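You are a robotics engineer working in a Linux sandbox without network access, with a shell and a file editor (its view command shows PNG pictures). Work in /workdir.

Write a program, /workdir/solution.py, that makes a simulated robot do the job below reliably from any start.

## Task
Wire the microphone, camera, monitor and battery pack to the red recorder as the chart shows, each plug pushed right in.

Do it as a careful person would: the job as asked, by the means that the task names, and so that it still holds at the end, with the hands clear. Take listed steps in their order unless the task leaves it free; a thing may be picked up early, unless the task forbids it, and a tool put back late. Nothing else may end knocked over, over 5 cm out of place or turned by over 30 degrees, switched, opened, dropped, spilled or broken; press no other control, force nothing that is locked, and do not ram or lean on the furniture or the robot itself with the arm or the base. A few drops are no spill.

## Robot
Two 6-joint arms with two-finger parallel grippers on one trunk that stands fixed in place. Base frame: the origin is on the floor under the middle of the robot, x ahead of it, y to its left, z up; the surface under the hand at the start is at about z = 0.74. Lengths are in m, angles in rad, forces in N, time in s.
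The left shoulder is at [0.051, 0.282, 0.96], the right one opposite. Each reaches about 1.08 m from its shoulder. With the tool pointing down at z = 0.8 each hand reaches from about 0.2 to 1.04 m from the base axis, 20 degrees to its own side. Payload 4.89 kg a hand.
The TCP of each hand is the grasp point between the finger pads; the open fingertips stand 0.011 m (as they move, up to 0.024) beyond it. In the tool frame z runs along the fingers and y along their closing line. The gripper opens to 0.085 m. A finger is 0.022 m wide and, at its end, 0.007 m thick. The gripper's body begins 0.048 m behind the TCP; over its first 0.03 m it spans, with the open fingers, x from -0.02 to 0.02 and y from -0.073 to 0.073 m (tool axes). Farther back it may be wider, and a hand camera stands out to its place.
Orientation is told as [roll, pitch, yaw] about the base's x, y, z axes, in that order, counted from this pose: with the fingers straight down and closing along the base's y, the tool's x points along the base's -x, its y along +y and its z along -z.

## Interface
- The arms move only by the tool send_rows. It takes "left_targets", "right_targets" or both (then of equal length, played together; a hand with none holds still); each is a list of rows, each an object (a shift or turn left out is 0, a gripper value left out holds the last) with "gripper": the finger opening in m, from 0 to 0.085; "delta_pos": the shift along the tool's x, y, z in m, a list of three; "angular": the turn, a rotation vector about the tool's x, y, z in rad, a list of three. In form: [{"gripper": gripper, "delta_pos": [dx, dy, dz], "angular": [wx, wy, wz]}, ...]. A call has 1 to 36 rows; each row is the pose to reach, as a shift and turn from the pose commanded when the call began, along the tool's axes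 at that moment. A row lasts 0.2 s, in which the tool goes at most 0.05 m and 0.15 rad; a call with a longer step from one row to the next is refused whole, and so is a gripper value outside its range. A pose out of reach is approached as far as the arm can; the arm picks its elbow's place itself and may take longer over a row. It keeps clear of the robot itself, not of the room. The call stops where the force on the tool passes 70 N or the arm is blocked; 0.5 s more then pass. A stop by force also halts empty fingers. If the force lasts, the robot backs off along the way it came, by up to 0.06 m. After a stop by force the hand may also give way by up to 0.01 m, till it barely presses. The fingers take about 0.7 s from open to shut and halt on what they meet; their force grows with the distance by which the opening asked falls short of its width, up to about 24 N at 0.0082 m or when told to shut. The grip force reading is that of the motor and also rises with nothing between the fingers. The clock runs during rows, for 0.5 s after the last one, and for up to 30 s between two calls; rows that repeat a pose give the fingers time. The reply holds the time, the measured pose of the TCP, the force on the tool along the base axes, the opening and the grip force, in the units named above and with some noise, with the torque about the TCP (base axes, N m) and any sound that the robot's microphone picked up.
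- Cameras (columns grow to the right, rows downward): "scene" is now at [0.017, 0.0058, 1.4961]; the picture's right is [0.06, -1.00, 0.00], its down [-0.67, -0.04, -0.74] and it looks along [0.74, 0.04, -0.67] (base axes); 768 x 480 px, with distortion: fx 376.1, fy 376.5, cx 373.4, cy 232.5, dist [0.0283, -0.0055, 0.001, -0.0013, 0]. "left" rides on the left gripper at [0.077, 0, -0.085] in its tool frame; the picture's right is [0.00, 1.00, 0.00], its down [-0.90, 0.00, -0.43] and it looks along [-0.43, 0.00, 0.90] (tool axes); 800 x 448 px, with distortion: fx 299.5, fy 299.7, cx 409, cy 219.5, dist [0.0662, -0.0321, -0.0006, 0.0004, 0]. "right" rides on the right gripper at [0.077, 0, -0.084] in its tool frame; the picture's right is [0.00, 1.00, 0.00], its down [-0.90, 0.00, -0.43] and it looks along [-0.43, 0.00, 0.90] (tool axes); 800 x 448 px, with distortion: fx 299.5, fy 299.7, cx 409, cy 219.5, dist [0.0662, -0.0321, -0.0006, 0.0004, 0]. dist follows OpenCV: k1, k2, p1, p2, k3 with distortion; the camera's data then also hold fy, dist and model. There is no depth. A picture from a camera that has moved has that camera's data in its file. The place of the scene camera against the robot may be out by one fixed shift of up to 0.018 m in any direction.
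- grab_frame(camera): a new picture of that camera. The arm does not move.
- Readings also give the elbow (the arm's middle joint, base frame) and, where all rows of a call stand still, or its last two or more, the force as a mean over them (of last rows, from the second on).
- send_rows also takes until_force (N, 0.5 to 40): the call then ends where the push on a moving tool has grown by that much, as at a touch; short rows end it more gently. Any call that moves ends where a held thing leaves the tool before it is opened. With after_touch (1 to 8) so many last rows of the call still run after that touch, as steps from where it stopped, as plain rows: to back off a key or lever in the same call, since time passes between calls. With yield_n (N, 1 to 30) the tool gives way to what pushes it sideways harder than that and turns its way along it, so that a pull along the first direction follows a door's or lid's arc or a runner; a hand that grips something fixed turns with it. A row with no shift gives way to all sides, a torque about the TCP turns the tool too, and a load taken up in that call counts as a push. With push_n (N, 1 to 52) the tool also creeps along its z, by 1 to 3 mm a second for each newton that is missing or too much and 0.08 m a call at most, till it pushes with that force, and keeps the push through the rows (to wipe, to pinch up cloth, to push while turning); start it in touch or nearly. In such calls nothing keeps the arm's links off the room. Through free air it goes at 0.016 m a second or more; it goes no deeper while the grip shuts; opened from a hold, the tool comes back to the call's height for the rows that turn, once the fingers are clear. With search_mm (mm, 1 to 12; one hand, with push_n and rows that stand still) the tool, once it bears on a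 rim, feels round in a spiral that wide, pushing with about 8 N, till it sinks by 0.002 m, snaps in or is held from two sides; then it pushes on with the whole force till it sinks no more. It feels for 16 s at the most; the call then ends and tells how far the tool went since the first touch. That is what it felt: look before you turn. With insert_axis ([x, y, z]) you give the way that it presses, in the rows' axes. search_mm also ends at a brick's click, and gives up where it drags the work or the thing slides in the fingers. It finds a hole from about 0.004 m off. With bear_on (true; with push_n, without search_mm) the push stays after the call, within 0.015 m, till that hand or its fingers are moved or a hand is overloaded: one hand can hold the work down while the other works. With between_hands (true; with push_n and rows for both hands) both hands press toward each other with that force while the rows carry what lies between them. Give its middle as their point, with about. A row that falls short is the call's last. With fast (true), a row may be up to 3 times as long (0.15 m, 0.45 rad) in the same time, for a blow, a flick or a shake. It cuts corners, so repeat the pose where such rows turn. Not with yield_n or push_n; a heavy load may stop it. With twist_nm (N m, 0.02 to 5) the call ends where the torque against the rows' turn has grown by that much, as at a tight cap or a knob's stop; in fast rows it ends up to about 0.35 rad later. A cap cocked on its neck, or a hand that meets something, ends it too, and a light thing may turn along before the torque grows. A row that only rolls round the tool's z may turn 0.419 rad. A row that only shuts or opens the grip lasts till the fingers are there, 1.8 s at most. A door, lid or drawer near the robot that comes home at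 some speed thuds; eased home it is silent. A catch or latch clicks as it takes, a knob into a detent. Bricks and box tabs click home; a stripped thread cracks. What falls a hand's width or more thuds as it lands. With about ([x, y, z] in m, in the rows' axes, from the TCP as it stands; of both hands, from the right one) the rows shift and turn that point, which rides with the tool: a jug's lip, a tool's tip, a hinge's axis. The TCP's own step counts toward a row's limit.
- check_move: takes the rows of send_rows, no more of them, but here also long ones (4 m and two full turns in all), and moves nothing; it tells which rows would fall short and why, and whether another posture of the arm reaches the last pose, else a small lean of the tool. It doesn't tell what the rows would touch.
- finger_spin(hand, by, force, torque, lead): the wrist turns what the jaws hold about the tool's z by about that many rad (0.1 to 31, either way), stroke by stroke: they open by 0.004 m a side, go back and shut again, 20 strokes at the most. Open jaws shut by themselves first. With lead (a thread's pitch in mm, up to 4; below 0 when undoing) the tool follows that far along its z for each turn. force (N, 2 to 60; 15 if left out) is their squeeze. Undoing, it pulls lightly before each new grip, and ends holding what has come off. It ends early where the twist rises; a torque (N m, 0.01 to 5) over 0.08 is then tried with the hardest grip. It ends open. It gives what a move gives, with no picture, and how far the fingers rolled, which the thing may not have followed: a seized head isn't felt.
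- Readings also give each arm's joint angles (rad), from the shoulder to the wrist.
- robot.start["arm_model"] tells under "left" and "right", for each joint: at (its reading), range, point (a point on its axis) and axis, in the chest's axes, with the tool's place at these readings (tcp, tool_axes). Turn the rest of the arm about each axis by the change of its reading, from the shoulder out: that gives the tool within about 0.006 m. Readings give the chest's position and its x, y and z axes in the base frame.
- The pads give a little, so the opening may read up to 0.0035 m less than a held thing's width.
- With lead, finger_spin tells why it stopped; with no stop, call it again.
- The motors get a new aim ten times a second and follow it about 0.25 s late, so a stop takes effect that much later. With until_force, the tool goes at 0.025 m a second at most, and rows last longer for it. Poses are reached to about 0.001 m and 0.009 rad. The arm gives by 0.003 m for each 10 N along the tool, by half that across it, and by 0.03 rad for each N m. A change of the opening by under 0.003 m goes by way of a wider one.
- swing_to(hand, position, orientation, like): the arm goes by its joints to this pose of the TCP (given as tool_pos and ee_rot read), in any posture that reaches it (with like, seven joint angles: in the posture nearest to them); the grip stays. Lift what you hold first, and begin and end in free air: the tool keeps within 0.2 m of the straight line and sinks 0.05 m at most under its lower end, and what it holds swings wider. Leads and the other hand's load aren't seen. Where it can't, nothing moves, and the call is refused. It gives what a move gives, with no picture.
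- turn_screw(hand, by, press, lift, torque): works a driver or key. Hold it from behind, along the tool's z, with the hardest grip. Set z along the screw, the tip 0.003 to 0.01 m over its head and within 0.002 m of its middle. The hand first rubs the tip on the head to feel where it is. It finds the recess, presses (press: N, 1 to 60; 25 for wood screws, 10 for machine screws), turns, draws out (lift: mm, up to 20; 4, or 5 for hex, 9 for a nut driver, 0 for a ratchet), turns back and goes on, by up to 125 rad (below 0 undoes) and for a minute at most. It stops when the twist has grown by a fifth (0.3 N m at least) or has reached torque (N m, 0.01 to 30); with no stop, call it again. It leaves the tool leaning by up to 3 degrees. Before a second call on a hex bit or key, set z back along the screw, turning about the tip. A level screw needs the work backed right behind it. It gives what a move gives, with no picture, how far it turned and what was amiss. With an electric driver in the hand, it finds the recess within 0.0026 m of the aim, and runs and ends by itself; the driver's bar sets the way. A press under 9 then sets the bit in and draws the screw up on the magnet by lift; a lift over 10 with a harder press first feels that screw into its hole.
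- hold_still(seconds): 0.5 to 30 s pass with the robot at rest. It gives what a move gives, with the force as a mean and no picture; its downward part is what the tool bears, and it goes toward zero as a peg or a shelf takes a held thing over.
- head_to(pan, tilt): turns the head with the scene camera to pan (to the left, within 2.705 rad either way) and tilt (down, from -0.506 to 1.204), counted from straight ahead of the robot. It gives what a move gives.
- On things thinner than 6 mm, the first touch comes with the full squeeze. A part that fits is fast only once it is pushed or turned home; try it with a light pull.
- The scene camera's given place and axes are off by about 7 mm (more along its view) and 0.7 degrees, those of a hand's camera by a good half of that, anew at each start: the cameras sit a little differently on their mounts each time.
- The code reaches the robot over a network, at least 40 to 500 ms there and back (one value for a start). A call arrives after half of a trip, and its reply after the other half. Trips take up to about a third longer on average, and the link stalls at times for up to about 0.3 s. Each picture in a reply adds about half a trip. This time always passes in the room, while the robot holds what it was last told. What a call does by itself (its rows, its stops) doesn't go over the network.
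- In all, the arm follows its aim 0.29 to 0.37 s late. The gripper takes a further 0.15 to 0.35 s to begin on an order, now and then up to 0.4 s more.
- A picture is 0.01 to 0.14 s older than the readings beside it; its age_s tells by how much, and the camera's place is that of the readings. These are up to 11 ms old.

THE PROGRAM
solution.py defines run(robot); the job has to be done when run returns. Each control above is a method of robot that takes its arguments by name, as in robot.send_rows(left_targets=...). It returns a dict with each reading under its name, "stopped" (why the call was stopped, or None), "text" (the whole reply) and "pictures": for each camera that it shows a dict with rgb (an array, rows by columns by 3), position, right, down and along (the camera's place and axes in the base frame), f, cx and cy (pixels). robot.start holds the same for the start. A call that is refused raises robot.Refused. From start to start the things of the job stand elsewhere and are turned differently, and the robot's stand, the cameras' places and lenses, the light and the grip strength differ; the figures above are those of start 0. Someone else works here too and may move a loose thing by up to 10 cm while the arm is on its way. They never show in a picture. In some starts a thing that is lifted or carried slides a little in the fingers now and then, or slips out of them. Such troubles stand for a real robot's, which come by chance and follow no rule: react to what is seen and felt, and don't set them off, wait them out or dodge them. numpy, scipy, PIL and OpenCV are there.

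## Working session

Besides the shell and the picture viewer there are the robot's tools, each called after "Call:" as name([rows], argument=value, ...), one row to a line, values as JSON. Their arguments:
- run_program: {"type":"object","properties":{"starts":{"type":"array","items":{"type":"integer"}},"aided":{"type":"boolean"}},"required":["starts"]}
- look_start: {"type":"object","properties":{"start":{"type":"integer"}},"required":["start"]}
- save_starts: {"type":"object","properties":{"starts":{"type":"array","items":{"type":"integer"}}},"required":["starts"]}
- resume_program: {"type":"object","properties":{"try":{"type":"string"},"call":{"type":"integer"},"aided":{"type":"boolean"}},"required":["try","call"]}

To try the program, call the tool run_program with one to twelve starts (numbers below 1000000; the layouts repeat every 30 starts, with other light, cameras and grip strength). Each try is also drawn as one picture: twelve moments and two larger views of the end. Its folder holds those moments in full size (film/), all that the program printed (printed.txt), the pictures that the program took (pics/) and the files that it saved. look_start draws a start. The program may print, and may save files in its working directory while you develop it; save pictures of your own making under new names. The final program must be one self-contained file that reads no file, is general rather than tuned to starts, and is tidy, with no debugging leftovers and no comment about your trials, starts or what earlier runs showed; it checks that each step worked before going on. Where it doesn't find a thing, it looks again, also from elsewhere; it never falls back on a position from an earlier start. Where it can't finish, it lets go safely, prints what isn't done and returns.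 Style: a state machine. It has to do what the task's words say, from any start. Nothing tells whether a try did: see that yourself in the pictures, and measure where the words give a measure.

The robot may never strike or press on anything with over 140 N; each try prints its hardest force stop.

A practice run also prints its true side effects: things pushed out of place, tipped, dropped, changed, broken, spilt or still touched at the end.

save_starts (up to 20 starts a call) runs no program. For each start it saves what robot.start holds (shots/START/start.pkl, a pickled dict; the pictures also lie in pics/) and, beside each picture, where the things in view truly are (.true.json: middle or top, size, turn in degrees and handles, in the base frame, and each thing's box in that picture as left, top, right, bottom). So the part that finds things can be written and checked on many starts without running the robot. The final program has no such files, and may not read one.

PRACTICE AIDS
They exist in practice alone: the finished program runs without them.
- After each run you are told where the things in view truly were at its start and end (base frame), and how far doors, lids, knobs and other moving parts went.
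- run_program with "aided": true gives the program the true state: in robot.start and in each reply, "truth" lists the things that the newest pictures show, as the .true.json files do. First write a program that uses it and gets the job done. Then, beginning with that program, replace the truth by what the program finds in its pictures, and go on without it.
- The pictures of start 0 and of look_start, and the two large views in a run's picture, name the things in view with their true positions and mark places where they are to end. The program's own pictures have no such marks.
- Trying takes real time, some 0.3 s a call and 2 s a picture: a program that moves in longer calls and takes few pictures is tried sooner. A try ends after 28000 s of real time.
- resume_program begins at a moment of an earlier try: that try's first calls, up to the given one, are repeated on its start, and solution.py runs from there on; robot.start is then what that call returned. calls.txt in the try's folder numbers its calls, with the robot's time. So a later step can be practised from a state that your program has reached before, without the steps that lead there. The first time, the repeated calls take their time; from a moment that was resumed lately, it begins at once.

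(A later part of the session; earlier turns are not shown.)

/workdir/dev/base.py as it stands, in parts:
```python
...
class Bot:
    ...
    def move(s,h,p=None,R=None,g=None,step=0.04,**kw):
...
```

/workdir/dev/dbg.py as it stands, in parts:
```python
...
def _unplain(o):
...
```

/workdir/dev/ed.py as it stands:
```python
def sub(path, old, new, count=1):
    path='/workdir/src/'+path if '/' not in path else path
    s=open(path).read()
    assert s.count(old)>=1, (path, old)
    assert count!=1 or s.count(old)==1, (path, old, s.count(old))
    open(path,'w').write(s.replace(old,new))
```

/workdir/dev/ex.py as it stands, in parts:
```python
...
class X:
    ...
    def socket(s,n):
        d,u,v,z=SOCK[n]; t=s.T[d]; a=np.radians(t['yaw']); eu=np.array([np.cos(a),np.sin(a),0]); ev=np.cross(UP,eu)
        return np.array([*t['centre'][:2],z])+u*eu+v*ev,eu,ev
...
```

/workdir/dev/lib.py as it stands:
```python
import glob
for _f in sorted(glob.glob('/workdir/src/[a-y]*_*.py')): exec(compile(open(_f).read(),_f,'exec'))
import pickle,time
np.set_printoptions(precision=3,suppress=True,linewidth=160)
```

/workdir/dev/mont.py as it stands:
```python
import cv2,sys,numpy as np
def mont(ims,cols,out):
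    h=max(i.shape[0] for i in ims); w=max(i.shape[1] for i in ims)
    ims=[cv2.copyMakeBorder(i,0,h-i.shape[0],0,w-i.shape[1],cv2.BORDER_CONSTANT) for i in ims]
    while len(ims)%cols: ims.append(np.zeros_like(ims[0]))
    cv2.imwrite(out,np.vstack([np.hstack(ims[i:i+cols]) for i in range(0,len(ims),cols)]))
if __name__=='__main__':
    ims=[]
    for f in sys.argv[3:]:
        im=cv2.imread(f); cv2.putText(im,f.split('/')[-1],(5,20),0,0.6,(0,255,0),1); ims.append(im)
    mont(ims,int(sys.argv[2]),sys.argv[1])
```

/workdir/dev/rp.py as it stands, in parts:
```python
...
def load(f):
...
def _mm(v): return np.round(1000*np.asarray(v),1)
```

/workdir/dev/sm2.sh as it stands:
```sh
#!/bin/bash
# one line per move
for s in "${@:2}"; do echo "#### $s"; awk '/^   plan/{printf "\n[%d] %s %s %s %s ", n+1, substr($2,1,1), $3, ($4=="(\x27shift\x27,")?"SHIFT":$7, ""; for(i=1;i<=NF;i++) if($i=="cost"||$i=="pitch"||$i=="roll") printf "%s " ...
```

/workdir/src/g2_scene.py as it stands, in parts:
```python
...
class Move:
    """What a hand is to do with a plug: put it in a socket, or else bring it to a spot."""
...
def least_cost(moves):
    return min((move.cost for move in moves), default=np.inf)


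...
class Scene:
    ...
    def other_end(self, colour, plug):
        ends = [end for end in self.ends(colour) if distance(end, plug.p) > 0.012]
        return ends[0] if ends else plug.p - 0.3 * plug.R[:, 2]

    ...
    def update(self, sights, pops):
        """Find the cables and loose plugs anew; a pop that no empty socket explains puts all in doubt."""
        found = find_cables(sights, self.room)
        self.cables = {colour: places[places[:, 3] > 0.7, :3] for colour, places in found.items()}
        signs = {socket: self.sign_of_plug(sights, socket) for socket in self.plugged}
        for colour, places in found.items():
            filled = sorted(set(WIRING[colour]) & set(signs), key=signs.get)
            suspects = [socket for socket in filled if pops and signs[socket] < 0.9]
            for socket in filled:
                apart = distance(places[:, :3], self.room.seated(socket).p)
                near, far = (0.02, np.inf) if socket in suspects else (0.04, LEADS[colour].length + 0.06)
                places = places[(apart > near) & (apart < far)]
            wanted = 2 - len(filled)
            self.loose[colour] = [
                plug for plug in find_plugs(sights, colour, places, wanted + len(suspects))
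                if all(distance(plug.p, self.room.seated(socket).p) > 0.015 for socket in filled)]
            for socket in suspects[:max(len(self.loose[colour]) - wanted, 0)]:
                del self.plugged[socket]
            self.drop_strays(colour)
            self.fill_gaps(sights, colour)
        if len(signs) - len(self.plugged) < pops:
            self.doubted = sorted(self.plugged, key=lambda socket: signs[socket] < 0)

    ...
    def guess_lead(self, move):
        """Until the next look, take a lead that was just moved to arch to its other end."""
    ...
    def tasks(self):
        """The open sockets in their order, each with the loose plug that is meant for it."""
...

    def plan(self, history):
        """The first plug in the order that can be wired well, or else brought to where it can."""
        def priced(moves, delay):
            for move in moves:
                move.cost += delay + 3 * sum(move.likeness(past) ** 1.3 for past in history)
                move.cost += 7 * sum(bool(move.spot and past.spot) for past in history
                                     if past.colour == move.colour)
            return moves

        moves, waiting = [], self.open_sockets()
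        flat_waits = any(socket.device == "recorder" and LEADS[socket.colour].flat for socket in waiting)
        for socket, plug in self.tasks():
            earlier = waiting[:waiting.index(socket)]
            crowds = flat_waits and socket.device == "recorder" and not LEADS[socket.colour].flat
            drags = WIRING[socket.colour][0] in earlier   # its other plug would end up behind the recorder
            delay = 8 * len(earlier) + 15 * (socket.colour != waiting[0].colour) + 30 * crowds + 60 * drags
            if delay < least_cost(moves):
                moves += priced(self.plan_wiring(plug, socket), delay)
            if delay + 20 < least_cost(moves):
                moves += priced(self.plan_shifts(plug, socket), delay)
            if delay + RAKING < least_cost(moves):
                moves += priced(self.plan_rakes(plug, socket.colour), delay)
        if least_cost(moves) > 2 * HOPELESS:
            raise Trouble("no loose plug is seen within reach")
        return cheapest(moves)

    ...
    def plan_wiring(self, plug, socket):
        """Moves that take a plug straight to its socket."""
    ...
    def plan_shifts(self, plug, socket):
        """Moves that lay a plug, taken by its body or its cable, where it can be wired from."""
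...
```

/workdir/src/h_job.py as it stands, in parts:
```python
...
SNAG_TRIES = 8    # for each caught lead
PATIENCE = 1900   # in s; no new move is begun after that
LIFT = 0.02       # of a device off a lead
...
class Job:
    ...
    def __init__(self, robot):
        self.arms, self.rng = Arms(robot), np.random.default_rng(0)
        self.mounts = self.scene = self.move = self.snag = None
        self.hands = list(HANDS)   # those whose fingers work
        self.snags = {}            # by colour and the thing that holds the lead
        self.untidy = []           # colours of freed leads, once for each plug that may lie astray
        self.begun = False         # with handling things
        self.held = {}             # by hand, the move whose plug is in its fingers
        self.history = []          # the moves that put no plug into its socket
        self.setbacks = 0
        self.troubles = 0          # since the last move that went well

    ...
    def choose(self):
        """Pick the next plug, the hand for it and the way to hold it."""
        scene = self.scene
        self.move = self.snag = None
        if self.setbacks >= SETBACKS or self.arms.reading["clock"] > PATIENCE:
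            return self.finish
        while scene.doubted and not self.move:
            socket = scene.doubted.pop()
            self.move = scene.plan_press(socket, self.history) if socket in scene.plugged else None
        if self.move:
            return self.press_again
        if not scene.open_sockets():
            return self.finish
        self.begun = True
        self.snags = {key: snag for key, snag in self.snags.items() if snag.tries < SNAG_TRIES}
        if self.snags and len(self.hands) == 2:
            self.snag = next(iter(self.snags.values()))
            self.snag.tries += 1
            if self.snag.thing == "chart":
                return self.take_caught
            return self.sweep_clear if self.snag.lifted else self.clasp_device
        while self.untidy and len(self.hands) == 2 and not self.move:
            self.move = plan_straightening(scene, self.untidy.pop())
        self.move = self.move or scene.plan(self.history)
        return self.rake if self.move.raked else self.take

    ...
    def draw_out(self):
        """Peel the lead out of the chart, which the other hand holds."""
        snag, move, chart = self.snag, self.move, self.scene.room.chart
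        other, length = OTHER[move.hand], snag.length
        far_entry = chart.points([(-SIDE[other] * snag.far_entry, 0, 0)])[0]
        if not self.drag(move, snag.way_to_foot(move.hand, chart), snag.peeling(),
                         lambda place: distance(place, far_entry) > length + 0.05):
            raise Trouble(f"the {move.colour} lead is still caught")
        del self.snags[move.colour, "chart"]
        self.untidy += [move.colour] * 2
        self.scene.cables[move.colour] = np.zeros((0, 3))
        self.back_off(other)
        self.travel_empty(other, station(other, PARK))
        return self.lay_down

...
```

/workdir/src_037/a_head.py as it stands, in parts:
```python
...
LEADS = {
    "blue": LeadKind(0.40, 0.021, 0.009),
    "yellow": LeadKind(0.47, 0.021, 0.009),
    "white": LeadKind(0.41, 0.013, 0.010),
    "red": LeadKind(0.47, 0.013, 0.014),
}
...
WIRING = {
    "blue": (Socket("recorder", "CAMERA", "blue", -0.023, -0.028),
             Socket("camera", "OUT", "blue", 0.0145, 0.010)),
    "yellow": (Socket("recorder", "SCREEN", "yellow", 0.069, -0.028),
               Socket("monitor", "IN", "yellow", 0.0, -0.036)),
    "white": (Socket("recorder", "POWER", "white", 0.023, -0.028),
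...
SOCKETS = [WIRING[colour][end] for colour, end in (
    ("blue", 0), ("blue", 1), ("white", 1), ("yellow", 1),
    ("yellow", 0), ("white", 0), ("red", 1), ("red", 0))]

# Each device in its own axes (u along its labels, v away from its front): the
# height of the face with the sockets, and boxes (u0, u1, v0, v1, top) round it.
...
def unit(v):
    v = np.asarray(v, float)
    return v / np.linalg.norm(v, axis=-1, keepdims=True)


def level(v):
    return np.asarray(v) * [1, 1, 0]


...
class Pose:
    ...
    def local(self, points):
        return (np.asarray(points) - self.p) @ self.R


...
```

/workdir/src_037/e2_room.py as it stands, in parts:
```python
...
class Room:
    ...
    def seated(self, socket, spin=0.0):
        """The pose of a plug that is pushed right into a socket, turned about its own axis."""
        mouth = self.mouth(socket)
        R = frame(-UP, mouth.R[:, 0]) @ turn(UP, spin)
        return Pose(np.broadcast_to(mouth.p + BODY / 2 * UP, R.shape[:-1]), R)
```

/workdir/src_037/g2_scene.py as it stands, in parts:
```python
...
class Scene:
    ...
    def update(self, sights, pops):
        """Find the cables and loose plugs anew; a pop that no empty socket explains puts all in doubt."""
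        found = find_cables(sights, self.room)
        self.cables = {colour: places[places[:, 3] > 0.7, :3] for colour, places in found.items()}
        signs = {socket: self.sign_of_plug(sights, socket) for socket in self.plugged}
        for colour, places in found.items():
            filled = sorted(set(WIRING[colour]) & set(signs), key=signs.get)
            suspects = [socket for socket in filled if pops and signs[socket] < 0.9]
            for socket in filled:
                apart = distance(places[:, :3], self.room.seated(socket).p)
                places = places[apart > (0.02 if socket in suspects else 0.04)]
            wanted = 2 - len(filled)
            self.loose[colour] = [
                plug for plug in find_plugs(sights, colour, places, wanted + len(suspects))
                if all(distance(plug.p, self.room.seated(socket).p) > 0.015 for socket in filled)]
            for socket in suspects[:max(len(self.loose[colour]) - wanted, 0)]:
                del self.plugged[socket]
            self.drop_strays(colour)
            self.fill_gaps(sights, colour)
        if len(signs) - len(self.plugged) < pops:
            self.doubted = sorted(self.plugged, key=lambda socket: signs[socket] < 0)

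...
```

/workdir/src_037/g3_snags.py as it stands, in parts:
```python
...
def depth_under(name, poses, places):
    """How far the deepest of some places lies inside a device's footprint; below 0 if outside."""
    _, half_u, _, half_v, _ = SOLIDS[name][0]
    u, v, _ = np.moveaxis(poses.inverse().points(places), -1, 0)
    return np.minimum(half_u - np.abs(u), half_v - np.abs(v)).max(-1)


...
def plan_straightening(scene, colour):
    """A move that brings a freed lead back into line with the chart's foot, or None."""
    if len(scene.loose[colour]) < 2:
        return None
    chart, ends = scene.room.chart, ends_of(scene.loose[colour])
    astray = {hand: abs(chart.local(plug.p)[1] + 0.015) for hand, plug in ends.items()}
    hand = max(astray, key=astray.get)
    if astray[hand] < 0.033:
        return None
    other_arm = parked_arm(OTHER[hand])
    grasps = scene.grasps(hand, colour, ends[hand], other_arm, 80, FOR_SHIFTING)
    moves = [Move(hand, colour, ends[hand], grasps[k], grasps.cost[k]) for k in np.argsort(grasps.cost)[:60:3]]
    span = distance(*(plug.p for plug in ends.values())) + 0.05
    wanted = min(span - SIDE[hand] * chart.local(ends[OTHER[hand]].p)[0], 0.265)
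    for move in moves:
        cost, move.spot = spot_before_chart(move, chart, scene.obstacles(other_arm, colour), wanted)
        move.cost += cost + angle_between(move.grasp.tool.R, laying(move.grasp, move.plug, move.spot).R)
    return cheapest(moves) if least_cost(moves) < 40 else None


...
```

Call:
run_program(starts=[370,340], aided=false)

```text
start 370: the program ran to its end; ended at 220 s after 89 calls; force stops 0; side effects: none; picture: runs/038_start370/film.png
truly, at the start (base frame, m): red lead middle [0.925, -0.005, 0.743]; red plug middle [0.925, 0.255, 0.746], turned 0.0 degrees; red plug middle [0.925, -0.265, 0.746], turned 0.0 degrees; blue lead middle [0.81, -0.061, 0.743]; blue plug middle [0.811, 0.162, 0.746], turned 0.0 degrees; blue plug middle [0.806, -0.284, 0.746], turned -1.0 degrees; white lead middle [0.798, 0.084, 0.743]; white plug middle [0.799, 0.312, 0.746], turned 0.0 degrees; white plug middle [0.799, -0.143, 0.746], turned 0.0 degrees; yellow lead middle [0.889, -0.011, 0.743]; yellow plug middle [0.889, 0.246, 0.746], turned 0.0 degrees; yellow plug middle [0.889, -0.269, 0.746], turned 0.0 degrees; battery pack middle [0.707, -0.288, 0.771], turned -108.0 degrees; camera middle [0.717, 0.289, 0.781], turned -92.0 degrees; monitor middle [0.893, -0.395, 0.795], turned -83.0 degrees; thumb nut middle [0.715, 0.48, 0.753], turned -90.0 degrees
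truly, at the end (base frame, m): red lead middle [0.925, -0.005, 0.743]; red plug middle [0.925, 0.255, 0.746], turned 0.0 degrees; red plug middle [0.925, -0.265, 0.746], turned 0.0 degrees; blue lead middle [0.811, -0.061, 0.743]; blue plug middle [0.811, 0.162, 0.746], turned 0.0 degrees; blue plug middle [0.806, -0.283, 0.746], turned -1.0 degrees; white lead middle [0.757, -0.151, 0.8]; white plug middle [0.681, -0.28, 0.818], turned -78.0 degrees; yellow lead middle [0.889, -0.011, 0.743]; yellow plug middle [0.889, 0.246, 0.746], turned 0.0 degrees; yellow plug middle [0.889, -0.269, 0.746], turned 0.0 degrees; camera middle [0.717, 0.289, 0.781], turned -92.0 degrees; battery pack middle [0.706, -0.288, 0.771], turned -109.0 degrees; recorder middle [0.723, -0.016, 0.767], turned -90.0 degrees; microphone middle [0.886, 0.351, 0.82], turned -87.0 degrees; thumb nut middle [0.715, 0.48, 0.753], turned -90.0 degrees
24 [(array([ 0.799, -0.142,  0.746]), array([ 0.05, -1.  ,  0.  ])), (array([0.798, 0.314, 0.747]), array([ 0.02,  1.  , -0.02]))]
103 [(array([0.789, 0.054, 0.756]), array([0.1 , 0.98, 0.15]))]
wire inf rakes [('left', np.float64(33.86570105579235)), ('right', np.float64(34.091253615512876))]
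111 [] [0.6486 0.1706 1.0203] [0.0, -0.7, -0.1] None
113 [] [0.6607 0.1548 0.9991] [0.4, 0.0, -0.7] None
124 ['until_force'] [0.7919 0.0539 0.8216] [0.6, 0.5, -0.8] None
125 [] [0.7921 0.052  0.8097] [0.6, -0.5, -0.4] None
127 [] [0.7931 0.0524 0.8096] [-0.1, 0.5, -1.0] None
128 [] [0.7931 0.0532 0.8108] [0.2, 0.9, -0.4] None
131 ['until_force'] [0.7931 0.053  0.7772] [0.1, 0.1, 1.8] stopped in row 1 (left hand): the force on the tool changed by as much as was asked; the commanded pose now lies on the row's line, as far along as the tool got
134 ['push_n', 'insert_axis'] [0.8505 0.0378 0.7657] [0.9, -0.4, -0.1] None
160 [(array([0.79 , 0.047, 0.747]), array([0.12, 0.99, 0.03]))]
wire inf rakes [('left', np.float64(33.98262279818409)), ('right', np.float64(34.04379995936518))]
168 [] [0.6494 0.1719 1.0215] [0.0, -0.4, -0.3] None
170 [] [0.672  0.1462 0.9961] [-0.7, 0.3, -0.8] None
182 ['until_force'] [0.7882 0.0476 0.8128] [0.3, 0.1, 0.0] None
184 [] [0.7895 0.0467 0.8018] [-0.5, 0.2, 0.5] None
185 [] [0.791  0.0477 0.8011] [-0.2, 0.5, -0.8] None
186 [] [0.7904 0.0465 0.8023] [0.4, -0.1, -0.4] None
188 ['until_force'] [0.7906 0.0467 0.7769] [-0.4, 0.1, 1.4] stopped in row 1 (left hand): the force on the tool changed by as much as was asked; the commanded pose now lies on the row's line, as far along as the tool got
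192 ['push_n', 'insert_axis'] [0.8486 0.0309 0.7682] [0.3, -0.2, 0.6] None
219 [(array([0.792, 0.046, 0.747]), array([0.07, 1.  , 0.01]))]
wire inf rakes [('left', np.float64(33.76726419917529)), ('right', np.float64(33.83640068684118))]

start 340: the program ran to its end; ended at 205 s after 87 calls; force stops 0; side effects: none; picture: runs/038_start340/film.png
truly, at the start (base frame, m): red lead middle [0.925, -0.005, 0.743]; red plug middle [0.925, 0.255, 0.746], turned 0.0 degrees; red plug middle [0.925, -0.265, 0.746], turned 0.0 degrees; blue lead middle [0.81, -0.061, 0.743]; blue plug middle [0.811, 0.162, 0.746], turned 0.0 degrees; blue plug middle [0.806, -0.284, 0.746], turned -1.0 degrees; white lead middle [0.798, 0.084, 0.743]; white plug middle [0.799, 0.312, 0.746], turned 0.0 degrees; white plug middle [0.799, -0.143, 0.746], turned 0.0 degrees; yellow lead middle [0.889, -0.011, 0.743]; yellow plug middle [0.889, 0.246, 0.746], turned 0.0 degrees; yellow plug middle [0.889, -0.269, 0.746], turned 0.0 degrees; battery pack middle [0.707, -0.288, 0.771], turned -108.0 degrees; camera middle [0.717, 0.289, 0.781], turned -92.0 degrees; recorder middle [0.723, -0.016, 0.767], turned -90.0 degrees; monitor middle [0.893, -0.395, 0.795], turned -83.0 degrees
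truly, at the end (base frame, m): red lead middle [0.925, -0.005, 0.743]; red plug middle [0.925, 0.255, 0.746], turned 0.0 degrees; red plug middle [0.925, -0.265, 0.746], turned 0.0 degrees; blue lead middle [0.811, -0.061, 0.743]; blue plug middle [0.811, 0.162, 0.746], turned 0.0 degrees; blue plug middle [0.806, -0.283, 0.746], turned -1.0 degrees; white lead middle [0.756, -0.15, 0.797]; white plug middle [0.681, -0.281, 0.817], turned -73.0 degrees; yellow lead middle [0.889, -0.011, 0.743]; yellow plug middle [0.889, 0.246, 0.746], turned 0.0 degrees; yellow plug middle [0.889, -0.269, 0.746], turned 0.0 degrees; battery pack middle [0.707, -0.288, 0.771], turned -108.0 degrees; camera middle [0.717, 0.289, 0.781], turned -92.0 degrees; recorder middle [0.723, -0.016, 0.767], turned -90.0 degrees; microphone middle [0.886, 0.351, 0.82], turned -87.0 degrees; thumb nut middle [0.715, 0.48, 0.753], turned -90.0 degrees
20 [(array([ 0.8  , -0.144,  0.747]), array([ 0.05, -1.  , -0.  ])), (array([0.799, 0.312, 0.747]), array([-0.01,  1.  , -0.  ]))]
100 [(array([0.787, 0.048, 0.751]), array([0.04, 0.95, 0.3 ]))]
wire inf rakes [('left', np.float64(34.83890477071992)), ('right', np.float64(34.943243172709316))]
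107 [] [0.6492 0.171  1.0197] [-0.2, -0.2, -0.6] None
109 [] [0.677  0.1392 0.9977] [-0.4, 0.7, 0.1] None
120 ['until_force'] [0.7943 0.0458 0.8183] [-0.5, -1.0, -0.3] None
121 [] [0.7926 0.0464 0.806 ] [0.8, 0.2, -1.3] None
123 ['until_force'] [0.793  0.0463 0.7768] [0.3, -0.4, 0.0] stopped in row 1 (left hand): the force on the tool changed by as much as was asked; the commanded pose now lies on the row's line, as far along as the tool got
126 ['push_n', 'insert_axis'] [0.8507 0.031  0.7664] [-0.1, -0.9, 0.4] None
152 [(array([0.789, 0.06 , 0.762]), array([0.12, 0.99, 0.02]))]
wire inf rakes [('left', np.float64(34.17416318189601)), ('right', np.float64(34.234567515233124))]
159 [] [0.6485 0.1706 1.0194] [-1.1, 0.1, 0.9] None
161 [] [0.681  0.1287 0.9875] [0.2, 0.4, 0.1] None
171 ['until_force'] [0.7917 0.0608 0.8251] [0.1, -0.5, -0.2] None
172 [] [0.7912 0.0585 0.8175] [-0.2, 0.2, 0.0] None
173 [] [0.792  0.0585 0.8156] [-0.1, 0.2, 0.7] None
174 [] [0.792  0.0586 0.8157] [-0.7, -0.4, -0.2] None
177 ['until_force'] [0.7919 0.0587 0.7779] [0.5, 0.4, 1.8] stopped in row 2 (left hand): the force on the tool changed by as much as was asked; the commanded pose now lies on the row's line, as far along as the tool got
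180 ['push_n', 'insert_axis'] [0.8435 0.0281 0.7666] [-0.3, 0.5, -0.5] None
205 [(array([0.789, 0.048, 0.747]), array([0.04, 1.  , 0.  ]))]
wire inf rakes [('left', np.float64(34.52664089178917)), ('right', np.float64(34.71779981049318))]
```

```bash
cd /workdir; cat /tmp/o321.txt /tmp/o307.txt /tmp/o377.txt | sed 's/  */ /g'
```

```text
321 3 12 chart [952.3 -31. 740. ] blue [([815, -229, 748], -90, 0.05), ([820, 214, 749], 90, 0.13)]; yellow [([886, 235, 748], 91, 0.08), ([892, -278, 747], -89, 0.02)]; white [([854, -232, 746], -78, -0.0), ([854, 224, 751], 86, 0.0)]; red [([922, 259, 748], 89, 0.08), ([866, -60, 753], 35, -0.46)];
 plan right blue blue plug in recorder CAMERA False 6.8 None
321 5 6 chart [952.3 -31. 740. ] blue [([814, -229, 748], -91, 0.09), ([820, 214, 749], 90, 0.13)]; yellow [([891, -277, 748], -90, 0.05), ([885, 234, 748], 91, 0.08)]; white [([854, 223, 751], 88, 0.0), ([854, -231, 747], -78, -0.01)]; red [([921, 258, 748], 87, 0.07), ([857, -57, 754], 23, -0.54)];
 plan right blue blue plug in recorder CAMERA False 2.6 None
321 7 6 chart [952.3 -31. 740. ] blue [([814, -229, 747], -90, 0.01), ([820, 214, 749], 90, 0.15)]; yellow [([891, -278, 747], -88, 0.02), ([885, 234, 748], 91, 0.08)]; white [([855, 221, 750], 86, -0.0), ([853, -233, 746], -79, 0.0)]; red [([921, 259, 747], 85, 0.0)];
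 plan right blue blue plug in recorder CAMERA False 7.5 None
321 10 12 chart [952.3 -31. 740. ] blue [([819, 212, 748], 100, 0.1)]; yellow [([886, 234, 748], 91, 0.07), ([892, -278, 747], -90, 0.05)]; white [([855, 220, 750], 86, 0.0), ([853, -235, 747], -80, 0.0)]; red [([921, 258, 748], 87, 0.07)];
 plan left blue blue plug in camera OUT False 3.6 None
321 22 12 chart [952.3 -31. 740. ] blue []; yellow [([900, 31, 751], 92, 0.24)]; white [([828, 68, 750], 63, 0.02)]; red [([920, 258, 747], 85, 0.03)];
 plan right yellow None False 26.2 [880.5 -59. 746.5]
321 30 12 chart [952.3 -31. 740. ] blue []; yellow []; white []; red [([796, -149, 752], -24, -0.39), ([666, -106, 746], 105, 0.0)];
 plan right red red plug in recorder MIC False 17.7 None
321 33 12 chart [952.3 -31. 740. ] blue []; yellow []; white []; red [];
no loose plug is seen within reach
307 11 6 chart [1045.9 -93. 740. ] blue []; yellow [([989, -370, 747], -90, 0.02), ([1001, 144, 747], 85, 0.02)]; white [([911, -100, 747], 75, 0.01)]; red [([1001, -281, 746], -86, 0.0), ([982, 231, 746], 90, 0.0)];
 plan right yellow yellow plug in monitor IN False 14.1 None
307 16 6 chart [1045.9 -93. 740. ] blue []; yellow [([994, -75, 750], 90, 0.09)]; white [([911, -99, 746], 75, 0.0)]; red [([982, 228, 747], 90, 0.01), ([998, -284, 747], -87, 0.02)];
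 plan right yellow None False 26.1 [ 953.9 -195. 746.5]
307 20 6 chart [1045.9 -93. 740. ] blue []; yellow [([960, -190, 748], 94, 0.07)]; white [([911, -99, 746], 75, 0.0)]; red [([1000, -342, 747], -73, 0.01), ([983, 157, 746], 84, 0.0)];
 plan right yellow None False 24.9 [ 940.1 -220.2 746.5]
307 24 6 chart [1045.9 -93. 740. ] blue []; yellow [([976, -174, 751], 95, 0.06)]; white [([912, -99, 747], 72, -0.02)]; red [([1003, -343, 746], -77, 0.0), ([983, 157, 747], 84, 0.0)];
 plan right yellow None False 32.9 [ 936.3 -203.8 746.5]
307 34 6 chart [1045.9 -93. 740. ] blue []; yellow []; white [([910, -127, 747], 101, -0.0)]; red [([893, -274, 747], -94, 0.04), ([832, -283, 747], 80, 0.03)];
 plan right white white plug in recorder POWER False 9.8 None
307 39 6 chart [1045.9 -93. 740. ] blue []; yellow []; white []; red [([894, -274, 746], -91, 0.0), ([832, -283, 746], 79, -0.0)];
 plan right red red plug in recorder MIC False 12.7 None
307 41 6 chart [1045.9 -93. 740. ] blue []; yellow []; white []; red [([903, -275, 747], -98, 0.01), ([886, -260, 747], 82, 0.0)];
 plan right red red plug in microphone OUT False 29.4 None
307 47 6 chart [1045.9 -93. 740. ] blue []; yellow []; white []; red [([958, -122, 747], 84, 0.02), ([908, -275, 747], -93, 0.02)];
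 plan right red red plug in microphone OUT False 3.4 None
307 50 6 chart [1045.9 -93. 740. ] blue []; yellow []; white []; red [([882, -218, 798], -52, -0.78)];
 plan right red red plug in recorder MIC False 21.4 None
377 6 12 chart [963.6 -28.9 740. ] blue [([831, 142, 746], 113, -0.0), ([857, -296, 747], -98, 0.02)]; yellow [([890, 180, 747], 96, 0.02), ([927, -327, 747], -88, 0.02)]; white [([882, -280, 747], -94, -0.01), ([842, 162, 750], 109, 0.0)]; red [([893, -316, 747], -84, -0.01), ([910, 34, 754], -7, -0.54)];
 plan right blue None False 25.1 [ 817.3 -265.9 746.5]
377 8 6 chart [963.6 -28.9 740. ] blue [([831, 142, 747], 114, 0.05), ([857, -296, 747], -98, 0.02)]; yellow [([890, 179, 748], 97, 0.08), ([927, -326, 747], -87, 0.03)]; white [([880, -280, 746], -96, -0.0), ([842, 164, 747], 110, -0.0)]; red [([976, -301, 747], -76, 0.05), ([911, 33, 754], -10, -0.52)];
 plan right blue blue plug in recorder CAMERA False 18.4 None
377 10 6 chart [963.6 -28.9 740. ] blue [([831, 142, 747], 114, 0.05), ([857, -296, 748], -97, 0.03)]; yellow [([891, 180, 748], 99, 0.08), ([926, -327, 747], -89, 0.04)]; white [([881, -280, 746], -95, 0.0), ([842, 164, 746], 111, 0.0)]; red [([936, -218, 747], -95, 0.01), ([924, 137, 747], 80, -0.05)];
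 plan right blue blue plug in recorder CAMERA False 11.7 None
377 18 6 chart [963.6 -28.9 740. ] blue [([832, 141, 751], 161, -0.01)]; yellow [([891, 180, 748], 98, 0.08), ([926, -328, 747], -89, 0.02)]; white [([900, -282, 747], -87, -0.0), ([845, 167, 752], 94, -0.41)]; red [([936, -219, 747], -95, 0.02), ([924, 137, 747], 81, -0.05)];
 plan left blue None False 25.1 [651.6 200.9 746.5]
377 38 6 chart [963.6 -28.9 740. ] blue []; yellow []; white []; red [([938, -220, 747], -93, 0.01), ([924, 136, 748], 80, -0.07)];
 plan left red red plug in microphone OUT False 9.1 None
377 41 6 chart [963.6 -28.9 740. ] blue []; yellow []; white []; red [([937, -33, 747], -91, 0.02)];
 plan left red red plug in recorder MIC False 7.1 None
```

View /workdir/view/w321.png

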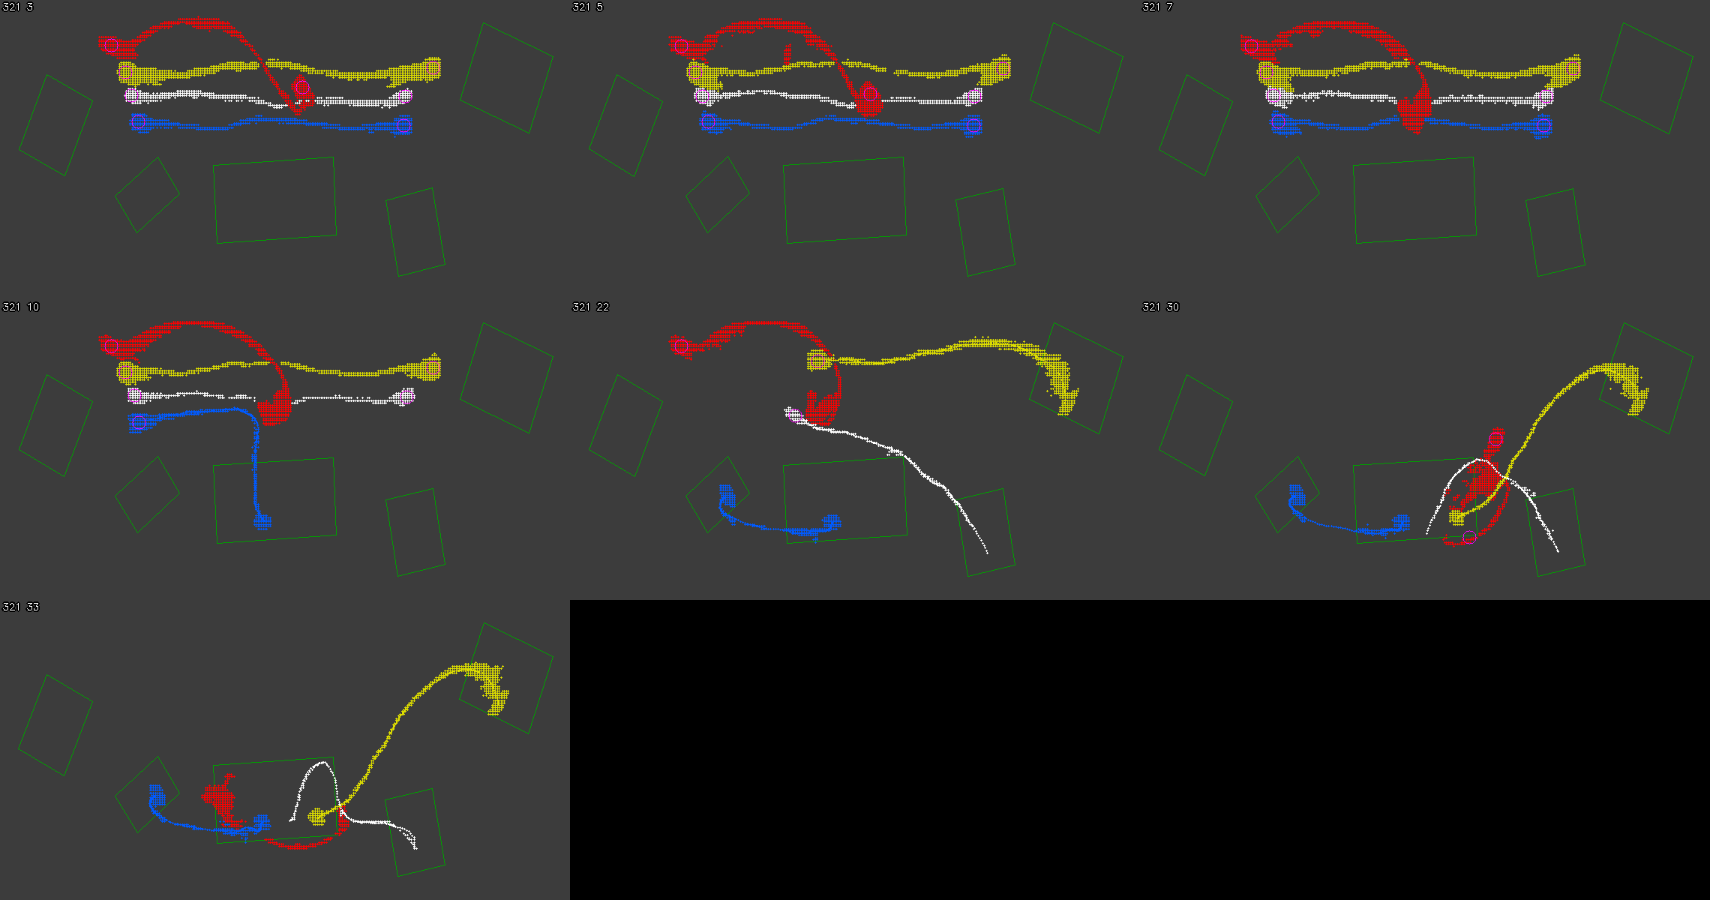

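View /workdir/view/w307.png

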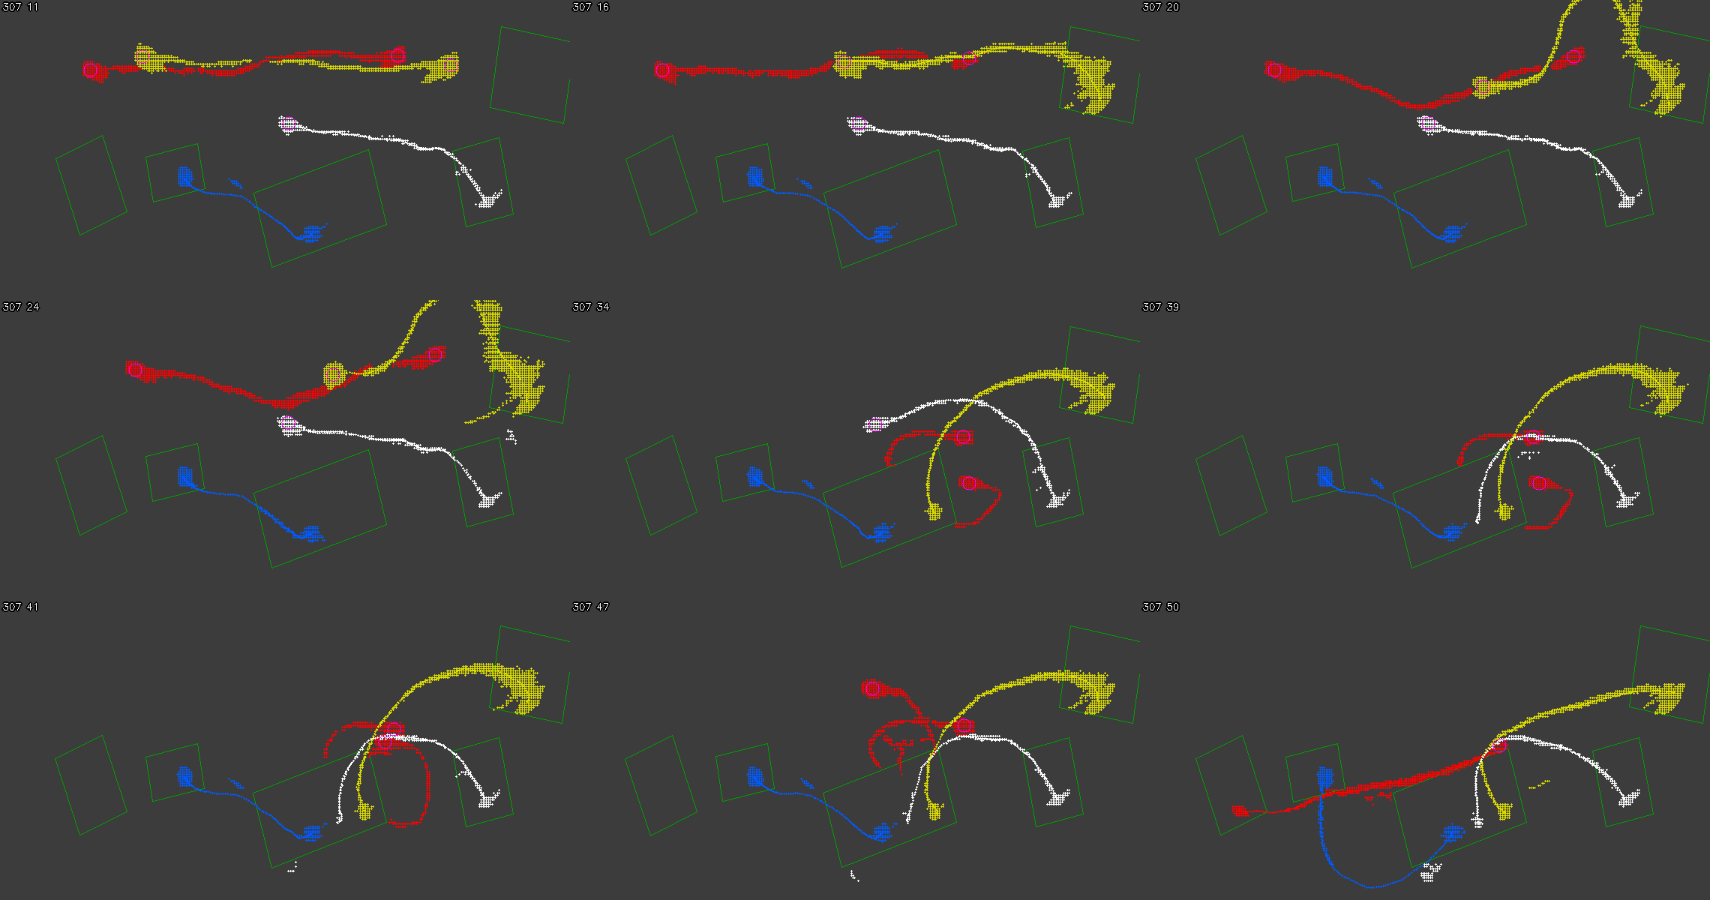

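```bash
cd /workdir && cp src_037/g2_scene.py src_037/h_job.py src/ && cat > /tmp/e5.py <<'EOF'
exec(open('/workdir/dev/ed.py').read())
sub('g2_scene.py','''                places = places[apart > (0.02 if socket in suspects else 0.04)]
''','''                near, far = (0.02, np.inf) if socket in suspects else (0.04, LEADS[colour].length + 0.06)
                places = places[(apart > near) & (apart < far)]
''')
sub('g2_scene.py','''            drags = WIRING[socket.colour][0] in earlier   # its other plug would end up behind the recorder
''','''            drags = WIRING[socket.colour][0] in earlier or self.strands(plug, socket)
''')
sub('g2_scene.py','''    def plan(self, history):''','''    def strands(self, plug, socket):
        """Whether wiring a plug to its device would drag the other plug up against the recorder."""
        colour, mouth = socket.colour, self.room.mouth(socket).p
        if socket.device == "recorder" or len(self.loose[colour]) < 2:
            return False
        span, reach = level(self.other_end(colour, plug) - mouth), LEADS[colour].length - 0.06
        place = mouth + reach * unit(span)
        return np.linalg.norm(span) > reach and depth_under("recorder", self.room.devices["recorder"],
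                                                            place[None]) > -0.01

    def crosses(self, colour):
        """Whether a lead lies over or under another one."""
        others = [places for other, places in self.cables.items() if other != colour]
        return bool(np.any(cKDTree(np.vstack(others)).query(self.cables[colour])[0] < 0.008))

    def plan(self, history):''')
sub('h_job.py','''        self.begun = True
''','''        if not self.begun and (REARMOST, "chart") not in self.snags and scene.crosses(REARMOST):
            self.untidy += [REARMOST] * 2
        self.begun = True
''')
sub('h_job.py','''        self.untidy += [move.colour] * 2
''','''        self.untidy += [move.colour] * 3
''')
sub('h_job.py','''# colours of freed leads, once for each plug that may lie astray''','''# colours of leads that may lie astray, once for each move allowed''')
sub('a_head.py','''    ("yellow", 0), ("white", 0), ("red", 1), ("red", 0))]
''','''    ("yellow", 0), ("white", 0), ("red", 1), ("red", 0))]
REARMOST = SOCKETS[-1].colour   # its lead waits longest, so it must lie clear of the others
''')
sub('g3_snags.py','''brings a freed lead back into line''','''brings a lead into line''')
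sub('h_job.py','PATIENCE = 1900','PATIENCE = 2100')
EOF
python3 /tmp/e5.py; cat > /tmp/c.py <<'EOF'
exec(open('/workdir/dev/lib.py').read()); exec(open('/workdir/dev/rp.py').read())
best={}
for f in sorted(glob.glob('runs/0[23]*_start*/001_survey.pkl')): best[int(re.search(r'start(\d+)',f).group(1))%30]=f
for k in sorted(best):
    try: a=_unplain(pickle.load(open(best[k],'rb'))['after']); sc=a['scene']
    except Exception as e: print(k,e); continue
    if sc is None: continue
    snag=[key for key in a.get('snags',{})]
    st=[str(s) for s,p in sc.tasks() if sc.strands(p,s)]
    cr=sc.crosses('red'); m=None
    if cr and ('red','chart') not in snag: m=plan_straightening(sc,'red')
    print(k,snag,'STRANDS' if st else '',st,'CROSS' if cr else '',m and (m.hand,round(m.cost,1),_mm(m.plug.p),_mm(m.spot.p)))
EOF
python3 /tmp/c.py
```

```text
0 [] STRANDS ['white plug in battery OUT']  None
1 []  []  None
2 [] STRANDS ['blue plug in camera OUT']  None
3 []  []  None
4 [] STRANDS ['blue plug in camera OUT', 'white plug in battery OUT']  None
5 []  []  None
6 [] STRANDS ['blue plug in camera OUT']  None
7 []  [] CROSS ('left', np.float64(8.4), array([984.3, 230.1, 747.3]), array([1021.6,  196. ,  746.5]))
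8 []  [] CROSS ('right', np.float64(4.2), array([ 958.2, -368. ,  746.9]), array([1015.6, -341.2,  746.5]))
9 []  []  None
10 [] STRANDS ['blue plug in camera OUT', 'white plug in battery OUT']  None
11 []  []  None
12 [] STRANDS ['blue plug in camera OUT']  None
13 []  []  None
14 [] STRANDS ['blue plug in camera OUT']  None
16 []  []  None
17 [] STRANDS ['blue plug in camera OUT']  None
18 [] STRANDS ['white plug in battery OUT'] CROSS None
19 []  []  None
20 []  []  None
21 []  []  None
22 []  []  None
23 [] STRANDS ['blue plug in camera OUT']  None
24 [] STRANDS ['blue plug in camera OUT']  None
25 []  [] CROSS None
26 []  []  None
27 [] STRANDS ['blue plug in camera OUT']  None
29 [] STRANDS ['blue plug in camera OUT']  None
```

```bash
cd /workdir && cat > /tmp/c2.py <<'EOF'
exec(open('/workdir/dev/lib.py').read()); exec(open('/workdir/dev/rp.py').read())
best={}
for f in sorted(glob.glob('runs/0[23]*_start*/001_survey.pkl')): best[int(re.search(r'start(\d+)',f).group(1))%30]=f
for k in sorted(best):
    sc=_unplain(pickle.load(open(best[k],'rb'))['after'])['scene']
    if sc is None: continue
    for s,p in sc.tasks():
        if s.device=='battery':
            mouth=sc.room.mouth(s).p; span=level(sc.other_end('white',p)-mouth); place=mouth+0.35*unit(span)
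            d=depth_under('recorder',sc.room.devices['recorder'],place[None]); rec=sc.room.devices['recorder']
            if d>-0.03: print(k,_mm(d),'drag',_mm(np.linalg.norm(span)-0.35),'place',_mm(rec.local(place)),'plugs',[_mm(rec.local(q.p))[:2] for q in sc.loose['white']])
EOF
python3 /tmp/c2.py; for s in 150 154 168 160; do dev/sm2.sh 28 $s | grep white | head -3; grep -E "^   plan .* white" runs/028_start$s/log.txt | cut -c1-200 | head -4; done
```

```text
0 -5.3 drag 164.4 place [-105.3   55.3   61.5] plugs [array([182.2, 151.7]), array([-267.5,   82.3])]
2 -22.7 drag 173.2 place [-79.4  74.7  61.5] plugs [array([-241.1,  136.4]), array([211.8, 106.8])]
4 -1.2 drag 162.8 place [-13.   53.2  61.5] plugs [array([278.3,  65.5]), array([-166.6,  107. ])]
5 -24.2 drag 176.3 place [-118.9   76.2   61.5] plugs [array([157.6, 183.3]), array([-291.2,  113.6])]
10 20.8 drag 256.4 place [-79.2  27.   61.5] plugs [array([126.3,  77.2]), array([-330.8,   76.5])]
12 -16.8 drag 117.1 place [-108.9   68.8   61.5] plugs [array([236.6, 142.6]), array([-216.9,  114.2])]
14 -20.6 drag 140.7 place [-107.1   72.6   61.5] plugs [array([-236.7,  127.3]), array([218.4, 126.2])]
17 -23.6 drag 164.7 place [-71.2  75.6  61.5] plugs [array([-216.4,  153.3]), array([238.1, 113.3])]
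18 1.9 drag 227.8 place [-98.1  16.2  61.5] plugs [array([136.7,  92.3]), array([-318.5,   73.5])]
19 -27.8 drag 133.9 place [-127.8   56.    61.5] plugs [array([-259. ,   82.4]), array([184.6, 188.5])]
21 -24.1 drag 173.0 place [-77.1  76.1  61.5] plugs [array([223.6, 127.8]), array([-231.7,  153.6])]
24 -19.7 drag 218.5 place [-28.   71.7  61.5] plugs [array([-238. ,  131.9]), array([218.1, 131.2])]
27 -18.0 drag 145.2 place [-110.5   70.    61.5] plugs [array([204.7, 123.1]), array([-250.6,  108.3])]
[24] r white battery 13.4/14.0 35 0 (164) snap 
[48] l white SHIFT 10.0/24.1 120 0 (325) 
[52] r white recorder 2.5/5.4 65 0 (351) snap 
   plan right white white plug in battery OUT cost 13.4/14.0 pitch 35 roll 0 plug [ 855.1 -230.8  746.5] [ 0.04 -1.    0.  ] w 0.013
   plan left white ('shift', array([ 40. , -30. ,  -3.6]), array([-0.,  1.,  0.])) cost 10.0/24.1 pitch 120 roll 0 plug [820.9  63.5 750.1] [ 0.31  0.95 -0.  ] w 0.013
   plan right white white plug in recorder POWER cost 2.5/5.4 pitch 65 roll 0 plug [861.9  35.3 746.5] [ 0.32  0.95 -0.  ] w 0.013
[12] r white battery 0.2/1.0 45 0 (82) snap 
[27] r white recorder 13.3/16.1 65 12 (173) snap 
   plan right white white plug in battery OUT cost 0.2/1.0 pitch 45 roll 0 plug [ 836.  -294.6  746.5] [-0.01 -1.    0.  ] w 0.013
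   plan right white white plug in recorder POWER cost 13.3/16.1 pitch 65 roll 12 plug [865.7 -14.6 746.5] [0.4  0.92 0.  ] w 0.013
[17] r white battery 3.3/4.2 55 -6 (141) snap 
[22] r white SHIFT 13.1/28.5 97 0 PINCH (171) !a move was stopped: stopped in row 4 (right h 
[36] r white battery 1.1/2.1 45 0 (301) !a move was stopped: stopped in row 2 (right h POP@316 
   plan right white white plug in battery OUT cost 3.3/4.2 pitch 55 roll -6 plug [ 796.6 -176.5  746.5] [-0.01 -1.   -0.  ] w 0.013
   plan right white ('shift', array([ -60. , -120. ,   -2.7]), array([-1. ,  0.3,  0. ])) cost 13.1/28.5 pitch 97 roll 0 plug [785.8 -60.7 749.2] [ 0.13  0.97 -0.18] w 0.006
   plan right white white plug in battery OUT cost 1.1/2.1 pitch 45 roll 0 plug [ 634.6 -258.2  813.1] [ 0.62 -0.07 -0.78] w 0.013
   plan right white white plug in battery OUT cost 8.7/10.3 pitch 65 roll 12 plug [803.4 -41.5 746.6] [ 0.2   0.98 -0.  ] w 0.013
[12] r white battery 9.0/14.7 75 -12 (82) snap 
[27] r white recorder 2.5/5.8 45 6 (186) snap 
   plan right white white plug in battery OUT cost 9.0/14.7 pitch 75 roll -12 plug [ 799.4 -140.7  746.9] [ 0.02 -1.    0.03] w 0.013
   plan right white white plug in recorder POWER cost 2.5/5.8 pitch 45 roll 6 plug [815.5  30.8 753.8] [ 0.31  0.79 -0.53] w 0.013
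```

```bash
cd /workdir && python3 - <<'EOF'
exec(open('/workdir/dev/ed.py').read())
sub('g2_scene.py','''        place = mouth + reach * unit(span)
        return np.linalg.norm(span) > reach and depth_under("recorder", self.room.devices["recorder"],
                                                            place[None]) > -0.01
''','''        depth = depth_under("recorder", self.room.devices["recorder"], [mouth + reach * unit(span)])
        return np.linalg.norm(span) > reach and depth > 0
''')
EOF
cat > /tmp/c3.py <<'EOF'
exec(open('/workdir/dev/lib.py').read()); exec(open('/workdir/dev/rp.py').read())
k=int(sys.argv[1])
f=[f for f in sorted(glob.glob('runs/0[23]*_start*/001_survey.pkl')) if int(re.search(r'start(\d+)',f).group(1))%30==k][-1]
sc=_unplain(pickle.load(open(f,'rb'))['after'])['scene']
for c in ('blue','yellow'):
    for s in WIRING[c]: sc.plugged[s]=0.0
    sc.loose[c]=[]; sc.guess_lead(Move('left',c,sc.room.seated(s),None,socket=s))
    for s,p in sc.tasks():
        if s.colour=='white': print(k,c,s,_mm(p.p),'wire',round(least_cost(sc.plan_wiring(p,s)),1),'shift',[(round(m.cost,1),_mm(m.spot.p)) for m in sc.plan_shifts(p,s)][:1])
    m=sc.plan([]); print(k,'->',m.hand,m.colour,m.socket,round(m.cost,1))
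EOF
python3 /tmp/c3.py 10 & python3 /tmp/c3.py 18; wait
```

```text
18 blue white plug in battery OUT [ 797.2 -177.5  746.5] wire 4.3 shift [(np.float64(13.9), array([ 797.2, -237.5,  746.5]))]
18 blue white plug in recorder POWER [831.8 276.7 754.1] wire 2.8 shift [(np.float64(19.2), array([651.8, 366.7, 746.5]))]
18 -> right yellow None 45.3
18 yellow white plug in battery OUT [ 797.2 -177.5  746.5] wire 5.9 shift [(np.float64(21.1), array([ 817.2, -207.5,  746.5]))]
18 yellow white plug in recorder POWER [831.8 276.7 754.1] wire 2.5 shift [(np.float64(17.9), array([871.8, 306.7, 746.5]))]
18 -> left white white plug in recorder POWER 10.5
10 blue white plug in battery OUT [ 800.2 -142.6  746.5] wire 10.9 shift [(np.float64(15.7), array([ 780.2, -202.6,  746.5]))]
10 blue white plug in recorder POWER [800.3 314.5 747.2] wire inf shift [(np.float64(31.4), array([660.3, 404.5, 746.5]))]
10 -> right yellow yellow plug in monitor IN 41.4
10 yellow white plug in battery OUT [ 800.2 -142.6  746.5] wire 13.1 shift [(np.float64(20.9), array([ 820.2, -172.6,  746.5]))]
10 yellow white plug in recorder POWER [800.3 314.5 747.2] wire inf shift [(np.float64(30.8), array([840.3, 254.5, 746.5]))]
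10 -> left red red plug in microphone OUT 35.3
```

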